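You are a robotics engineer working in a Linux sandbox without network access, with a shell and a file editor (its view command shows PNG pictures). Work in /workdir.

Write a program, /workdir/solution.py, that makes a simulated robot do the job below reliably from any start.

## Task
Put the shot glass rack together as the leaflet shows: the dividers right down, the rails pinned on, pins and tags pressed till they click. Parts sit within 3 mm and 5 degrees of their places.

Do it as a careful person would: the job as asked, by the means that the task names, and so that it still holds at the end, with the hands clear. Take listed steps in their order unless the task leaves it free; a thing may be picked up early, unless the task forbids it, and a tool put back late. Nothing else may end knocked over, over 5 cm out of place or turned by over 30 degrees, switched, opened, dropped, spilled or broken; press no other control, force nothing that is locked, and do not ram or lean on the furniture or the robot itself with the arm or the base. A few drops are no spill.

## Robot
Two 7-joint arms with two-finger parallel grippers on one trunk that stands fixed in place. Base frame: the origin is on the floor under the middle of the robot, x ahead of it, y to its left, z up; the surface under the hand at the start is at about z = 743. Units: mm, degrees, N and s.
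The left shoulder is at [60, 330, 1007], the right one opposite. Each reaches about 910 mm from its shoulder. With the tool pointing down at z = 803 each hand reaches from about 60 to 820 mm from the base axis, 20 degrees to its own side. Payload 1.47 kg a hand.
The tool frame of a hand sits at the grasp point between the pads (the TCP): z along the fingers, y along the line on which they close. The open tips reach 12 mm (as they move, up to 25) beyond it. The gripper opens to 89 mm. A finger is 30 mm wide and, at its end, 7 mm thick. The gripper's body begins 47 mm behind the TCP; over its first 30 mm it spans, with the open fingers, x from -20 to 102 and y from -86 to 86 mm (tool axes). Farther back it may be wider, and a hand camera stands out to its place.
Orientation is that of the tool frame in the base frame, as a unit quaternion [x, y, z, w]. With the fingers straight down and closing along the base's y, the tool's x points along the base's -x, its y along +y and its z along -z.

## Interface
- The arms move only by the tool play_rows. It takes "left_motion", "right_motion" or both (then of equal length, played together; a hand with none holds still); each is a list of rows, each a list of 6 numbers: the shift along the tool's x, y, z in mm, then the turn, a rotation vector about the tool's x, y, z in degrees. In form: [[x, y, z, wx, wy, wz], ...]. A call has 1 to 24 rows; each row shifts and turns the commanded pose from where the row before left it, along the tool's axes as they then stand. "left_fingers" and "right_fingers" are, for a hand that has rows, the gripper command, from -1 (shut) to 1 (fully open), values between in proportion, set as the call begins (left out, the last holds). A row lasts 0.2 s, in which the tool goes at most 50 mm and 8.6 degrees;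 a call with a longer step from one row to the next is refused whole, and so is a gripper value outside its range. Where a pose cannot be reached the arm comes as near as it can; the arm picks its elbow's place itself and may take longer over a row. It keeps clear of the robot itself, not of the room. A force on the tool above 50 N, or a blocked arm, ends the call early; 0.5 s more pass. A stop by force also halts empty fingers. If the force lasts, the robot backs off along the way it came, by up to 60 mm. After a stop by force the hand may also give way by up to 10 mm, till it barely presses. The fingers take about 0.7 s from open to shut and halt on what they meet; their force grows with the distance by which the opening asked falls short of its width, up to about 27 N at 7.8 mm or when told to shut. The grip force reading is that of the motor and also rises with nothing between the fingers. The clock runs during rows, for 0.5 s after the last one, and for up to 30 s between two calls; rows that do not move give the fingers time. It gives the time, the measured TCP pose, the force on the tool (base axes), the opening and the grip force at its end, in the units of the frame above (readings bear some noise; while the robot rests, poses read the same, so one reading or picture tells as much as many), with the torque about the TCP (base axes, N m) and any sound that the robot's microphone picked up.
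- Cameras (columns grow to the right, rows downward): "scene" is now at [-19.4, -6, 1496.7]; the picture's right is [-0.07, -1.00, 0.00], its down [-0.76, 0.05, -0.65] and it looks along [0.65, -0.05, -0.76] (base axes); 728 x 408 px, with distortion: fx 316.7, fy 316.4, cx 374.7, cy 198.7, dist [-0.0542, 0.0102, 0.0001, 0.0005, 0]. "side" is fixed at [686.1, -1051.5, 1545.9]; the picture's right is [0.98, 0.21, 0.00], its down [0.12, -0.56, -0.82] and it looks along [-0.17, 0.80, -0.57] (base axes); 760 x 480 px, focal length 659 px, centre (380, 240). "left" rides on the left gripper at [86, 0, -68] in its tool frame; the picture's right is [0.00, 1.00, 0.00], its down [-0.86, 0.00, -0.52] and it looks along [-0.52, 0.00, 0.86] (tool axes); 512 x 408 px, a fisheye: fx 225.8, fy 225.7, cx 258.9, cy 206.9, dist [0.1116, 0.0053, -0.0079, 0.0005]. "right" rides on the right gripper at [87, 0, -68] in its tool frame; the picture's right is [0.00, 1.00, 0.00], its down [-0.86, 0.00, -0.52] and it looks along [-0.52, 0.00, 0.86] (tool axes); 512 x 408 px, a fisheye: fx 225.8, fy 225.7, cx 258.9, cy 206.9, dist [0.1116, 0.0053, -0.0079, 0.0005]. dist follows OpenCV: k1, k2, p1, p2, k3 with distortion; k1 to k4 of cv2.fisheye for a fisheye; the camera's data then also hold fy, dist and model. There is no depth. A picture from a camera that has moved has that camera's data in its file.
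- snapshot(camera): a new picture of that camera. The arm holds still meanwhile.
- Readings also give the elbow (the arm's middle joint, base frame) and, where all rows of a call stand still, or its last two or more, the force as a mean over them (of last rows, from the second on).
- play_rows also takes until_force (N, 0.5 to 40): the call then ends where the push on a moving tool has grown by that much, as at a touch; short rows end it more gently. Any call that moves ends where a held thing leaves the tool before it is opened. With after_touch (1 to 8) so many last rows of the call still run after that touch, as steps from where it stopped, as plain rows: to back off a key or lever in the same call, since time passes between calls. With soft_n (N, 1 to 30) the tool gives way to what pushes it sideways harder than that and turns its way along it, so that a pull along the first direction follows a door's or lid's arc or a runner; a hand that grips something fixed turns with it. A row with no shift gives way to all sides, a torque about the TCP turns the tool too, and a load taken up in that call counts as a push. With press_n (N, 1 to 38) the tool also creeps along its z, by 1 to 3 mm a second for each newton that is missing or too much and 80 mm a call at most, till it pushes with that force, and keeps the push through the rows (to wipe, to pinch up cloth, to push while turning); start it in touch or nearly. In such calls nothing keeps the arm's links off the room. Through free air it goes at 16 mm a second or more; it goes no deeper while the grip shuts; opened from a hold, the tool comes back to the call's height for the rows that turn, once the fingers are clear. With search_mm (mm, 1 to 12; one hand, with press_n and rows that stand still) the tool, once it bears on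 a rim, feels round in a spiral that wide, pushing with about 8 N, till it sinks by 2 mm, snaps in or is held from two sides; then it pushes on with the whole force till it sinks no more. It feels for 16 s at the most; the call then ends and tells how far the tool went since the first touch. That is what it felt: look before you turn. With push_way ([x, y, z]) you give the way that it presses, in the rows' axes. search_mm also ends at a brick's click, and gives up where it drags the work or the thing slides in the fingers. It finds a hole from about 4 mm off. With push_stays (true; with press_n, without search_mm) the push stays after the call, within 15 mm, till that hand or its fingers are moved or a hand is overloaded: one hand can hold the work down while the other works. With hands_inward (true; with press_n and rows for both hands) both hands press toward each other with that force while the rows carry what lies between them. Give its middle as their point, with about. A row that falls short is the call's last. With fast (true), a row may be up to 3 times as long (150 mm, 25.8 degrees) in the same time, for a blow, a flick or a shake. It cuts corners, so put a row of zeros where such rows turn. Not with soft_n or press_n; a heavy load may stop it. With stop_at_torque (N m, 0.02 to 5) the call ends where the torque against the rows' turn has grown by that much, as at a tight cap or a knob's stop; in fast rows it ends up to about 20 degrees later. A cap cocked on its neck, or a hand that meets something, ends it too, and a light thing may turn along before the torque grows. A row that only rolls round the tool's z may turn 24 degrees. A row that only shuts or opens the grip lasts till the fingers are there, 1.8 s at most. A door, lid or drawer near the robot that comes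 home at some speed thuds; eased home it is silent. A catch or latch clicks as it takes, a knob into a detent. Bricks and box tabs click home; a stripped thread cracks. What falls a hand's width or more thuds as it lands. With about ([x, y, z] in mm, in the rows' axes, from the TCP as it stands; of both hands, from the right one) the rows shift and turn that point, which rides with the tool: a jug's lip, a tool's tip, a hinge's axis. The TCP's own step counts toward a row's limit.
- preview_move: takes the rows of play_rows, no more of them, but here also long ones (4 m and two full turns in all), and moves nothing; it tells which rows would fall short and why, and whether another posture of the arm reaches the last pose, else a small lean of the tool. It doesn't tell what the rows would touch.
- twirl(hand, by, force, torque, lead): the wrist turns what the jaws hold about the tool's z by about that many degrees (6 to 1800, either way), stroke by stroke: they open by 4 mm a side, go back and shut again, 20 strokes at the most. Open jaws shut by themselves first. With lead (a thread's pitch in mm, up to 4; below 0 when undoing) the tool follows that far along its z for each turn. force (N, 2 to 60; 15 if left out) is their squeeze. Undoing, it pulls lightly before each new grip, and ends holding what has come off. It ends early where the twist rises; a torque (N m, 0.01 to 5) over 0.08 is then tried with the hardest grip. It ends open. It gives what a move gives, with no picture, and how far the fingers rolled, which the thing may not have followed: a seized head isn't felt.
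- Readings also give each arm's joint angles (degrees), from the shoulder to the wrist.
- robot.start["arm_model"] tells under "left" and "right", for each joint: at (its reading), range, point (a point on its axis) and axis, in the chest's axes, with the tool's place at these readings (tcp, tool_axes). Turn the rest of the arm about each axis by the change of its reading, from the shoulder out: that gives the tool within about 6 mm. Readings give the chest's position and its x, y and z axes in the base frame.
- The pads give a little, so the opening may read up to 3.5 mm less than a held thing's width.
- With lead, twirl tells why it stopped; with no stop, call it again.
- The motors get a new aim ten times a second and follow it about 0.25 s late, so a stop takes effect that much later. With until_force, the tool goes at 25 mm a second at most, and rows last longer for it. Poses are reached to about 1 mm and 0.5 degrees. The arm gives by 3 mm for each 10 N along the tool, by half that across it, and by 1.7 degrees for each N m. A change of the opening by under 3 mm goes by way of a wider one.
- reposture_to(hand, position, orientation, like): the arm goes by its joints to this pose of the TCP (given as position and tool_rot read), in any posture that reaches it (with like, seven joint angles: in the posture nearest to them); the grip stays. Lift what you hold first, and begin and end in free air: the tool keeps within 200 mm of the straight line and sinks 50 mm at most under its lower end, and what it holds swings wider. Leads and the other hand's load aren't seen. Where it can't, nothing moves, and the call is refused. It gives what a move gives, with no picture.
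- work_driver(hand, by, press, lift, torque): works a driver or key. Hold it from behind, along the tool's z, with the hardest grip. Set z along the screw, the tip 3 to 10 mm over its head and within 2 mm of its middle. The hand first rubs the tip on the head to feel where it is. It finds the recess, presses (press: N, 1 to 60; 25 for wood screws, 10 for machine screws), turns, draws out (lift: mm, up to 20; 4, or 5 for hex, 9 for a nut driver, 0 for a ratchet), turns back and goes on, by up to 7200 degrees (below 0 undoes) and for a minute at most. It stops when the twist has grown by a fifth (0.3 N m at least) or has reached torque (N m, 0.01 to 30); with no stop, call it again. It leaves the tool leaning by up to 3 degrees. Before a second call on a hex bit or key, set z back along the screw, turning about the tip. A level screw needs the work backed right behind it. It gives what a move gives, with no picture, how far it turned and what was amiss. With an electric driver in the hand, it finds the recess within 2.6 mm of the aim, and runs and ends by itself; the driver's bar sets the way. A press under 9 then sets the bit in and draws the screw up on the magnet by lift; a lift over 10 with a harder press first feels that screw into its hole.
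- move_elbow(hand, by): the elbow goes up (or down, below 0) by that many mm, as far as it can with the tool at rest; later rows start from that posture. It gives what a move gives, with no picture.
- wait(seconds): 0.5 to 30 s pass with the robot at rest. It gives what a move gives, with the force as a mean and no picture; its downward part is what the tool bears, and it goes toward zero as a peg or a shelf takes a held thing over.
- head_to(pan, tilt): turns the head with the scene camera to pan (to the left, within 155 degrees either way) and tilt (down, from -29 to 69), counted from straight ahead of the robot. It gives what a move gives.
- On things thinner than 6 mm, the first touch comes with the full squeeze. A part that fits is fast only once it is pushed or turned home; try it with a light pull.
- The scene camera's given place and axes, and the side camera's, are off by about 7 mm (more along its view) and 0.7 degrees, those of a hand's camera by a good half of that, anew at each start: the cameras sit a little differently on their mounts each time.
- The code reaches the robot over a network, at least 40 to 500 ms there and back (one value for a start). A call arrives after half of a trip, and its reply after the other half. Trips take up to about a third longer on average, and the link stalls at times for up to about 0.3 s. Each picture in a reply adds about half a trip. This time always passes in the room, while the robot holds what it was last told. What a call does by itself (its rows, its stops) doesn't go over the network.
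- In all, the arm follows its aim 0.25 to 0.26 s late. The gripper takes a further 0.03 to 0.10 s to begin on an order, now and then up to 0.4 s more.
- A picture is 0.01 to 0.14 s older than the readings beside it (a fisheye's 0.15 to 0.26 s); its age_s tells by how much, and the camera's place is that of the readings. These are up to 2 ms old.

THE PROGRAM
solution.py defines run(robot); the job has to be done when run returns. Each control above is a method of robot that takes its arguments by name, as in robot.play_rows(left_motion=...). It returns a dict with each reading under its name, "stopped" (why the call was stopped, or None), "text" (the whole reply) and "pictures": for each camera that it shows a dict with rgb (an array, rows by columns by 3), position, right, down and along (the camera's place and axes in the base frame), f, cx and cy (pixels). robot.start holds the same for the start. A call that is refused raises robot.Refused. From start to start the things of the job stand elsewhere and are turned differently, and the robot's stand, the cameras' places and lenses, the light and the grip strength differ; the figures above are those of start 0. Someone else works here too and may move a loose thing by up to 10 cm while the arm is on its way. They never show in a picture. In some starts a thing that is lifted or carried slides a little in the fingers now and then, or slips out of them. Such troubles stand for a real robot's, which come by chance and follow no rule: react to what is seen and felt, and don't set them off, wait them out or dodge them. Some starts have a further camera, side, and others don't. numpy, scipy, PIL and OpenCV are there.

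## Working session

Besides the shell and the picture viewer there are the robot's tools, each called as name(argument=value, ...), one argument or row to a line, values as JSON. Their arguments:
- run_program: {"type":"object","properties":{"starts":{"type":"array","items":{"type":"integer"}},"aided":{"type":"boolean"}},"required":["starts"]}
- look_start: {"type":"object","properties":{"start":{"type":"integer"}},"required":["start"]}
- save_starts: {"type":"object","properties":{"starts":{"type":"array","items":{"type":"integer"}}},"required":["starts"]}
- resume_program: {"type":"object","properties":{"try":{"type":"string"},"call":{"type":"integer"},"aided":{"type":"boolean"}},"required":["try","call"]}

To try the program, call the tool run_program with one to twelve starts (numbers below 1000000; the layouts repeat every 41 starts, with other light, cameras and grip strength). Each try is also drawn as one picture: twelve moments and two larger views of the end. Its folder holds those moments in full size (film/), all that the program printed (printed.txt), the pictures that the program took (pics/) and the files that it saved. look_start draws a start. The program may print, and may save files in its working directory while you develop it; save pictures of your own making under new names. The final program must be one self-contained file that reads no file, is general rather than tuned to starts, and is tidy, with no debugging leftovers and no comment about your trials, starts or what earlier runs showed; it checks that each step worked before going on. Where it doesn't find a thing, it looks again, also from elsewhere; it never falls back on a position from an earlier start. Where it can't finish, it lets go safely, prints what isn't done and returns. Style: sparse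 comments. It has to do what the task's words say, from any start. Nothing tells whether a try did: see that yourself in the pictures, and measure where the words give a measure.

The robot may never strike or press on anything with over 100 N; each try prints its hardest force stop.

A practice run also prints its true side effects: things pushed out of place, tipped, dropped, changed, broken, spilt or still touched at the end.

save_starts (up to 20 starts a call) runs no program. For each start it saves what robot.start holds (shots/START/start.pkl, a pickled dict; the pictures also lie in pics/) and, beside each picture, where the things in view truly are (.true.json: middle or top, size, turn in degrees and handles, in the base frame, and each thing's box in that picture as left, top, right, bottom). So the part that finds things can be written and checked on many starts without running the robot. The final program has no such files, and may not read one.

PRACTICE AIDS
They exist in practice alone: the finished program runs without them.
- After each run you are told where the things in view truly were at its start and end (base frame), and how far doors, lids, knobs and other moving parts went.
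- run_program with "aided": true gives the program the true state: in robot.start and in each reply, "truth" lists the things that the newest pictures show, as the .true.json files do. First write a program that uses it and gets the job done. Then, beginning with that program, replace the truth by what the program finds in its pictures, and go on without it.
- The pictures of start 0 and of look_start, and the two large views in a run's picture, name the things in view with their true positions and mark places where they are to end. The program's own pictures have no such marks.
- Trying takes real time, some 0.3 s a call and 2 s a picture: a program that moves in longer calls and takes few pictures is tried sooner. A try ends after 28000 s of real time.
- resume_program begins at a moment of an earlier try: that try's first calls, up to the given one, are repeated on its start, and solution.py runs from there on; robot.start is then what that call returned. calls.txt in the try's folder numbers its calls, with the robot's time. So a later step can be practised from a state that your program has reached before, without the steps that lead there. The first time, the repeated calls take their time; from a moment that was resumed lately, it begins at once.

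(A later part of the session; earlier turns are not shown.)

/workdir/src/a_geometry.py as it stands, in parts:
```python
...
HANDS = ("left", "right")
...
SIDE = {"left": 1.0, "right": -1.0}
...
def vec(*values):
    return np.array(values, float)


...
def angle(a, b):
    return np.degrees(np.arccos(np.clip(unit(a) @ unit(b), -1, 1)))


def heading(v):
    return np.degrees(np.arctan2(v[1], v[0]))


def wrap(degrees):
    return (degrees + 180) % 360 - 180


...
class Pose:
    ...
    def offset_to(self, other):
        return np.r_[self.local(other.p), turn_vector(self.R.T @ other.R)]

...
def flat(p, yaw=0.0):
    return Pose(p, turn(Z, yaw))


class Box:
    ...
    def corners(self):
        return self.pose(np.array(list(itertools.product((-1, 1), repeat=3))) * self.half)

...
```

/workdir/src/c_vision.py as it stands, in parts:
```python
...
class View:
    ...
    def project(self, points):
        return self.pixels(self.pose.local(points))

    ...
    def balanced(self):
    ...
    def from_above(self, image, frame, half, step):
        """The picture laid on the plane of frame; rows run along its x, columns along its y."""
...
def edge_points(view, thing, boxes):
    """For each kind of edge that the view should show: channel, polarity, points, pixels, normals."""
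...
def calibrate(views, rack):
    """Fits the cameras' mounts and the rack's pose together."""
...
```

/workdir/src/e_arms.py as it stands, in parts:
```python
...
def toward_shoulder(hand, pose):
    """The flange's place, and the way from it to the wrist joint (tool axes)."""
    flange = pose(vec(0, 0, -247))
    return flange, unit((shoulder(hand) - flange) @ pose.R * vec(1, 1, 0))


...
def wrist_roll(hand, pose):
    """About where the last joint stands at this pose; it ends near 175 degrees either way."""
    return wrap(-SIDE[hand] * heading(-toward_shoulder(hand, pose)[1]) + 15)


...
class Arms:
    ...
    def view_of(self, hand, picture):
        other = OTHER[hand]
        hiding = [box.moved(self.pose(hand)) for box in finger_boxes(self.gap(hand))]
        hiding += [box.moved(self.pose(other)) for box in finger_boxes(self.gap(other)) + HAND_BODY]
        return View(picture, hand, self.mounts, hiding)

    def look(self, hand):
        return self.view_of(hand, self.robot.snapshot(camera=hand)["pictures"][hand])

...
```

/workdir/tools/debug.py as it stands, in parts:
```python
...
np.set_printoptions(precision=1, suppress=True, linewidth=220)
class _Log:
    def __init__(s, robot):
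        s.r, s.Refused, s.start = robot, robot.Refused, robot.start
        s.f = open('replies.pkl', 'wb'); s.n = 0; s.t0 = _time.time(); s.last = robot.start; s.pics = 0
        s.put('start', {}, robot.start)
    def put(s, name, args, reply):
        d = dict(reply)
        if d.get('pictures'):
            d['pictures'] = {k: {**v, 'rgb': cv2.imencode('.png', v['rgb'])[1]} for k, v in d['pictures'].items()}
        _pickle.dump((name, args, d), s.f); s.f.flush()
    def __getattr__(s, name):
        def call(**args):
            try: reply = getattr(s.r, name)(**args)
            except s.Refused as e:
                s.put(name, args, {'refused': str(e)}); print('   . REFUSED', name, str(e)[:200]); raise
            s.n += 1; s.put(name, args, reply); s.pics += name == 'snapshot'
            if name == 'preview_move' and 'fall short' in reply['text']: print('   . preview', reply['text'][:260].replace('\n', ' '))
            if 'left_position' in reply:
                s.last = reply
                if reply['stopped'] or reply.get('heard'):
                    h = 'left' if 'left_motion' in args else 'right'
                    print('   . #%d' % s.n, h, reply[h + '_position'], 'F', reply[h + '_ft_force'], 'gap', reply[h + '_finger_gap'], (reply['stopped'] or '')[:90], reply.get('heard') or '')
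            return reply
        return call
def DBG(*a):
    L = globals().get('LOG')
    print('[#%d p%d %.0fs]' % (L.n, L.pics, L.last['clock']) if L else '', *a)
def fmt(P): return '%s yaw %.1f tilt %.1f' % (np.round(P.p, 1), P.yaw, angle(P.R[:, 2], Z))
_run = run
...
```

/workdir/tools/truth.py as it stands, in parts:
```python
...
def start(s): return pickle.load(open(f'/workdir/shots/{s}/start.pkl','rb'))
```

```bash
cd /workdir && python3 - <<'E'
s=open('tools/debug.py').read()
s=s.replace("class _Log:","_out = None\ndef _say(*a):\n    global _out\n    if _out is None: _out = open('debug.txt', 'w') if 'LOG' in globals() else _sys.stdout\n    _print(*a, file=_out, flush=True)\n_print = print\nclass _Log:")
s=s.replace("print('   . ","_say('   . ").replace("    print('[#%d","    _say('[#%d")
open('tools/debug.py','w').write(s)
s=open('src/e_arms.py').read()
s=s.replace("wrap(-SIDE[hand] * heading(-toward_shoulder(hand, pose)[1]) + 15)","wrap(SIDE[hand] * heading(-toward_shoulder(hand, pose)[1]) - 5)")
open('src/e_arms.py','w').write(s)
E
cat > tools/lib.py <<'E'
import glob,pickle,sys,time,json
for _f in sorted(glob.glob('/workdir/src/*.py')): exec(compile(open(_f).read(),_f,'exec'))
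np.set_printoptions(precision=1,suppress=True,linewidth=200)
def entries(run):
    run=run if run.startswith('/') else '/workdir/runs/'+run
    out=[]
    with open(run+'/replies.pkl','rb') as f:
        while True:
            try: out.append(pickle.load(f))
            except (EOFError,pickle.UnpicklingError): return out
def decode(d):
    d=dict(d)
    if d.get('pictures'): d['pictures']={k:{**v,'rgb':cv2.imdecode(v['rgb'],1)} for k,v in d['pictures'].items()}
    return d
class Fake:
    class Refused(Exception): pass
    def __init__(s,start): s.start=start
def load(run):
    """arms, list of views (each with .truth, .n, .reading)"""
    E=entries(run); A=Arms(Fake(decode(E[0][2]))); V=[]; n=0
    for name,args,d in E[1:]:
        n+='refused' not in d
        if 'left_position' in d: A.reading=d
        if name=='snapshot' and args['camera'] in HANDS:
            v=A.view_of(args['camera'],decode(d)['pictures'][args['camera']]); v.truth=d.get('truth'); v.n=n; v.reading=A.reading; V.append(v)
    return A,V
def alltruth(V):
    d={}
    for v in V:
        for t in v.truth or []: d[(t['name'],tuple(t['centre']))]=t
    return list(d.values())
def mkview(l,mounts):
    A=Arms(Fake(l['state'])); A.mounts=mounts
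    return A.view_of(l['cam'],l['pic'])
def draw(v,things=(),k=1,boxes=(),crop=None,at=None,wire=()):
    im=cv2.resize(v.rgb,None,fx=k,fy=k,interpolation=cv2.INTER_CUBIC)[...,::-1].copy(); pts=[]
    for t in things:
        for e in edge_points(v,t,boxes):
            for q in e[3]:
                pts.append(q); cv2.circle(im,tuple(np.round(((q+.5)*k-.5)*8).astype(int)),8 if k>1 else 4,(255,0,255) if t.shape.colour!='red' else (0,255,0),-1,cv2.LINE_AA,3)
    for b in wire:
        c=b.corners()
        for i in range(8):
            for j in (1,2,4):
                if not i&j:
                    l=c[i]+np.linspace(0,1,20)[:,None]*(c[i|j]-c[i]); q=(v.project(l)+.5)*k-.5
                    cv2.polylines(im,[np.round(q*8).astype(np.int32)],False,(0,255,255),1,cv2.LINE_AA,3)
    if at is not None: pts=[v.project(np.array(at,float))]
    if crop and pts:
        c=np.clip((np.mean(pts,0)*k).astype(int),0,np.array(im.shape[1::-1])-1); im=np.pad(im,((crop,crop),(crop,crop),(0,0)))[c[1]:c[1]+2*crop,c[0]:c[0]+2*crop]
    elif crop: im=im[:2*crop,:2*crop]*0
    return im
def tile(ims,cols,out='/workdir/view/a.png'):
    ims=[np.dstack([i]*3) if i.ndim==2 else i for i in ims]
    H=max(i.shape[0] for i in ims);W=max(i.shape[1] for i in ims)
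    ims=[np.pad(np.clip(i,0,255).astype(np.uint8),((0,H-i.shape[0]),(0,W-i.shape[1]),(0,0))) for i in ims]
    while len(ims)%cols: ims.append(ims[0]*0)
    cv2.imwrite(out,np.vstack([np.hstack(ims[i:i+cols]) for i in range(0,len(ims),cols)]))
def fmt(P): return '%s yaw %.1f tilt %.1f'%(np.round(P.p,1),P.yaw,angle(P.R[:,2],Z))
E
python3 -c "
exec(open('tools/lib.py').read())
A,V=load('008_start37')
print([[t['centre'] for t in v.truth if 'glass' in t['name']] for v in V])
print([t['centre'] for t in A.robot.start['truth'] if 'glass' in t['name']])
A,V=load('008_start11')
tile([draw(V[i]) for i in (0,4,5,6,7,12,13,14,15)],3)
"
```

```text
[[[578.0, 53.0, 773.0]], [[625.0, 34.0, 773.0]], [[625.0, 34.0, 773.0], [886.0, 70.0, 873.0]], [[625.0, 34.0, 773.0]], [[625.0, 34.0, 773.0]], [[625.0, 34.0, 773.0]], [[625.0, 34.0, 773.0]], [[625.0, 34.0, 773.0]], [[625.0, 34.0, 773.0], [886.0, 70.0, 873.0]], [[625.0, 34.0, 773.0], [886.0, 70.0, 873.0]], [[625.0, 34.0, 773.0], [886.0, 70.0, 873.0]], [[625.0, 34.0, 773.0], [886.0, 70.0, 873.0]], [[625.0, 34.0, 773.0]], [[625.0, 34.0, 773.0]], [[625.0, 34.0, 773.0]], [[625.0, 34.0, 773.0]], [[625.0, 34.0, 773.0]]]
[[578.0, 53.0, 773.0]]
```

View /workdir/view/a.png

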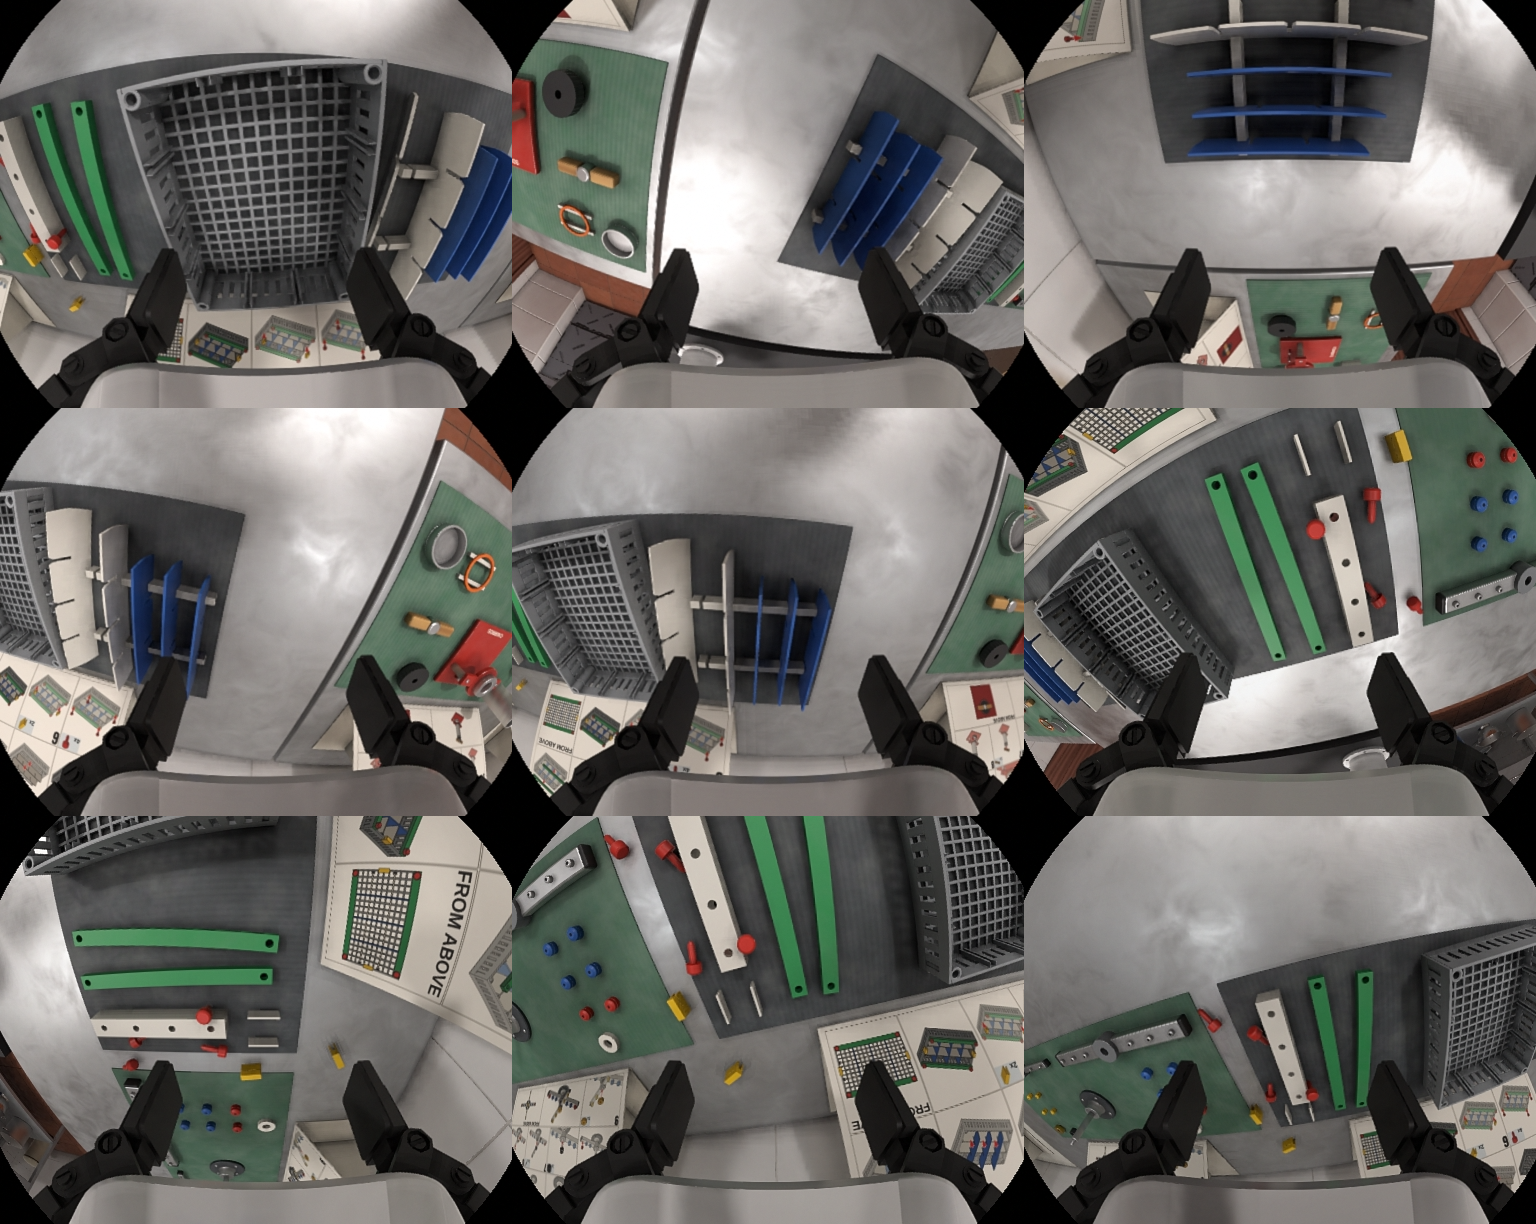

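```bash
cd /workdir && python3 -c "
exec(open('tools/lib.py').read())
ims=[]
for s in (3,7,11,12,22,37):
    A,V=load('008_start%d'%s); v=V[7]
    r,g,b=np.moveaxis(cv2.GaussianBlur(v.balanced(),(0,0),1.0),2,0)
    c=((r+g)/2-b)/((r+g+b)/3+15)
    ims+=[draw(v)[:330],np.clip(64+c*1500,0,255)[:330]]
ims=[cv2.resize(i,None,fx=.75,fy=.75,interpolation=cv2.INTER_AREA) for i in ims]
tile(ims,4)
"
```

```text
(no output)
```

View /workdir/view/a.png

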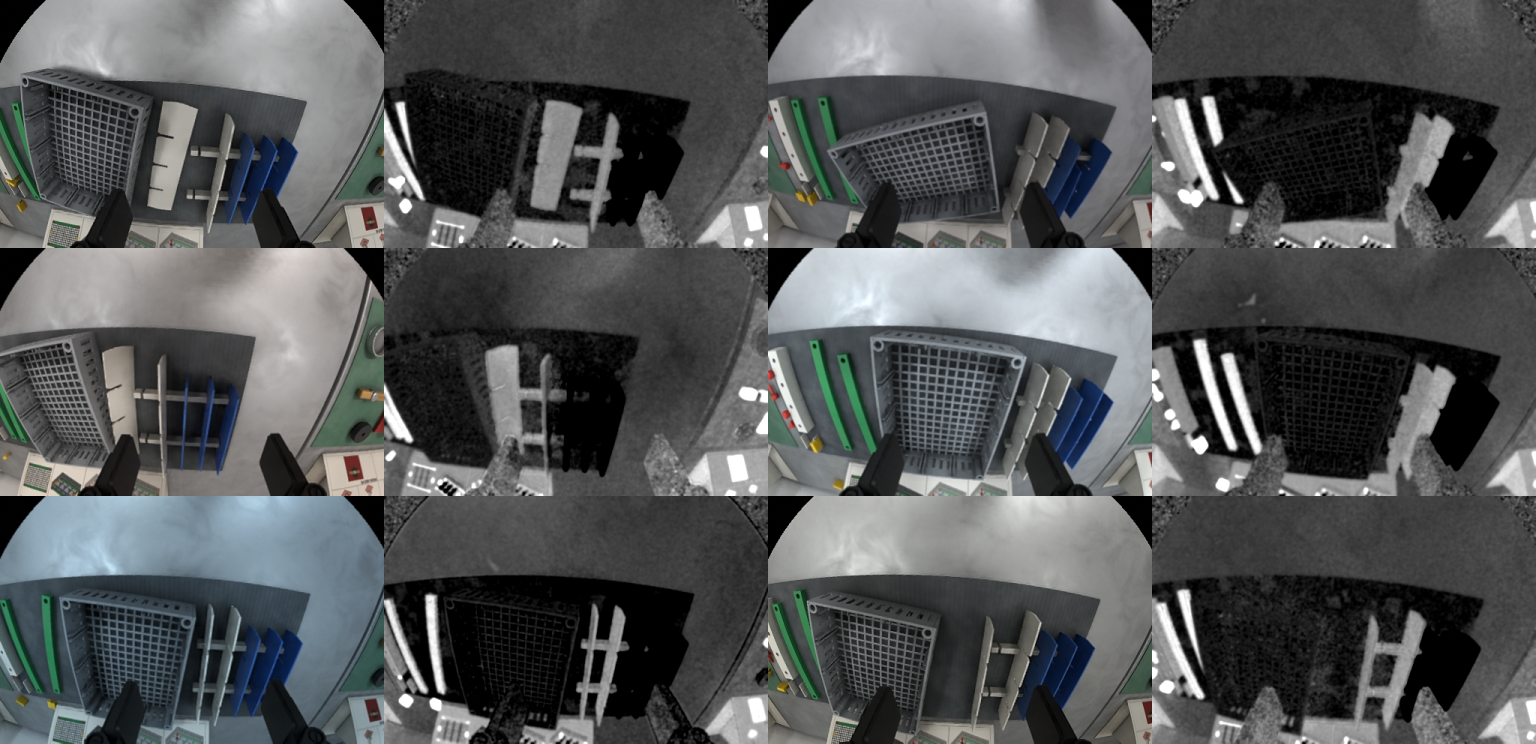

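```bash
cd /workdir && python3 -c "
exec(open('tools/lib.py').read())
from tools.truth import start
for s in range(0,60,5):
    d=start(s); print(s,d['left_position'],d['left_tool_rot'],d['right_position'],d['right_tool_rot'],list(d['pictures']))
A,V=load('008_start3')
rack=flat(vec(583,-3,743),165)
rack,e=calibrate(V[:4]+V[8:12],rack); print(fmt(rack),e,[Pose().offset_to(m) for m in A.mounts.values()])
def top(v,c,z,half,step):
    im=np.dstack([v.from_above(v.rgb[...,k].astype(np.float32),flat(vec(*c,z)),half,step)[0] for k in (2,1,0)])
    im=np.ascontiguousarray(np.clip(im*1.3,0,255).astype(np.uint8))
    for x in range(int(c[0]-half[0])//10*10+10,c[0]+half[0],10):
        r=int((x-c[0]+half[0])/step); cv2.line(im,(0,r),(12 if x%50 else 25,r),(0,255,255)); 
        if x%50==0: cv2.putText(im,str(x),(27,r+4),0,.4,(0,255,255))
    for y in range(int(c[1]-half[1])//10*10+10,c[1]+half[1],10):
        r=int((y-c[1]+half[1])/step); cv2.line(im,(r,0),(r,12 if y%50 else 25),(0,255,255))
        if y%50==0: cv2.putText(im,str(y),(r-12,38),0,.4,(0,255,255))
    return im
tile([top(V[7],(620,260),743.5,(170,150),.4),top(V[12],(620,-270),743,(170,80),.4),top(V[12],(620,-270),769,(170,60),.4)],3)
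"
```

```text
0 [440.2, 143.0, 995.1] [0.0, 1.0, 0.0, 0.0] [448.9, -289.8, 995.3] [0.0, 1.0, 0.0, 0.0] ['scene', 'right', 'left', 'side']
5 [435.8, 155.6, 1045.0] [0.0, 1.0, 0.0, 0.0] [445.5, -220.5, 1077.5] [0.0, 1.0, 0.0, 0.0] ['scene', 'right', 'left', 'side']
10 [454.8, 86.4, 996.3] [0.0, 1.0, 0.0, 0.0] [460.6, -323.0, 1021.3] [0.0, 1.0, 0.0, 0.0] ['scene', 'right', 'left', 'side']
15 [392.4, 553.2, 1054.7] [0.0, 1.0, 0.0, 0.0] [398.2, -235.6, 1097.2] [-0.001, 1.0, 0.0, 0.0] ['scene', 'right', 'left', 'side']
20 [411.2, 212.4, 1042.5] [0.0, 1.0, 0.0, 0.0] [447.0, -207.1, 1016.7] [0.0, 1.0, 0.0, 0.0] ['scene', 'right', 'left', 'side']
25 [385.0, 563.9, 1070.5] [0.0, 1.0, 0.0, 0.0] [385.1, -256.2, 1087.2] [-0.001, 1.0, 0.0, 0.0] ['scene', 'right', 'left', 'side']
30 [381.7, 568.2, 1087.2] [0.0, 1.0, 0.0, 0.0] [319.9, -634.3, 1027.6] [0.0, 1.0, 0.001, 0.0] ['scene', 'right', 'left', 'side']
35 [438.3, 148.4, 1017.1] [0.0, 1.0, 0.0, 0.0] [498.4, -244.3, 991.6] [0.0, 1.0, 0.0, 0.0] ['scene', 'right', 'left', 'side']
40 [441.1, 139.7, 1004.2] [0.0, 1.0, 0.0, 0.0] [433.2, -265.1, 1015.6] [0.0, 1.0, 0.0, 0.0] ['scene', 'right', 'left', 'side']
45 [458.3, 63.9, 1011.7] [0.0, 1.0, 0.0, 0.0] [422.9, -371.4, 1019.3] [0.0, 1.0, -0.001, 0.001] ['scene', 'right', 'left', 'side']
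50 [435.4, 156.9, 1023.3] [0.0, 1.0, 0.0, 0.0] [573.8, -326.9, 995.4] [0.0, 1.0, 0.0, 0.001] ['scene', 'right', 'left', 'side']
55 [430.9, 169.0, 1043.8] [0.0, 1.0, 0.0, 0.0] [444.9, -126.6, 1014.2] [0.0, 1.0, 0.0, 0.0] ['scene', 'right', 'left', 'side']
[582.5  -2.9 742.6] yaw 165.3 tilt 0.1 0.22872719028651145 [array([ 1.6, -2.6,  0.3, -0.6,  0.1,  0.1]), array([-1.6,  5.4, -4.3,  0.1, -0.1,  0.1])]
```

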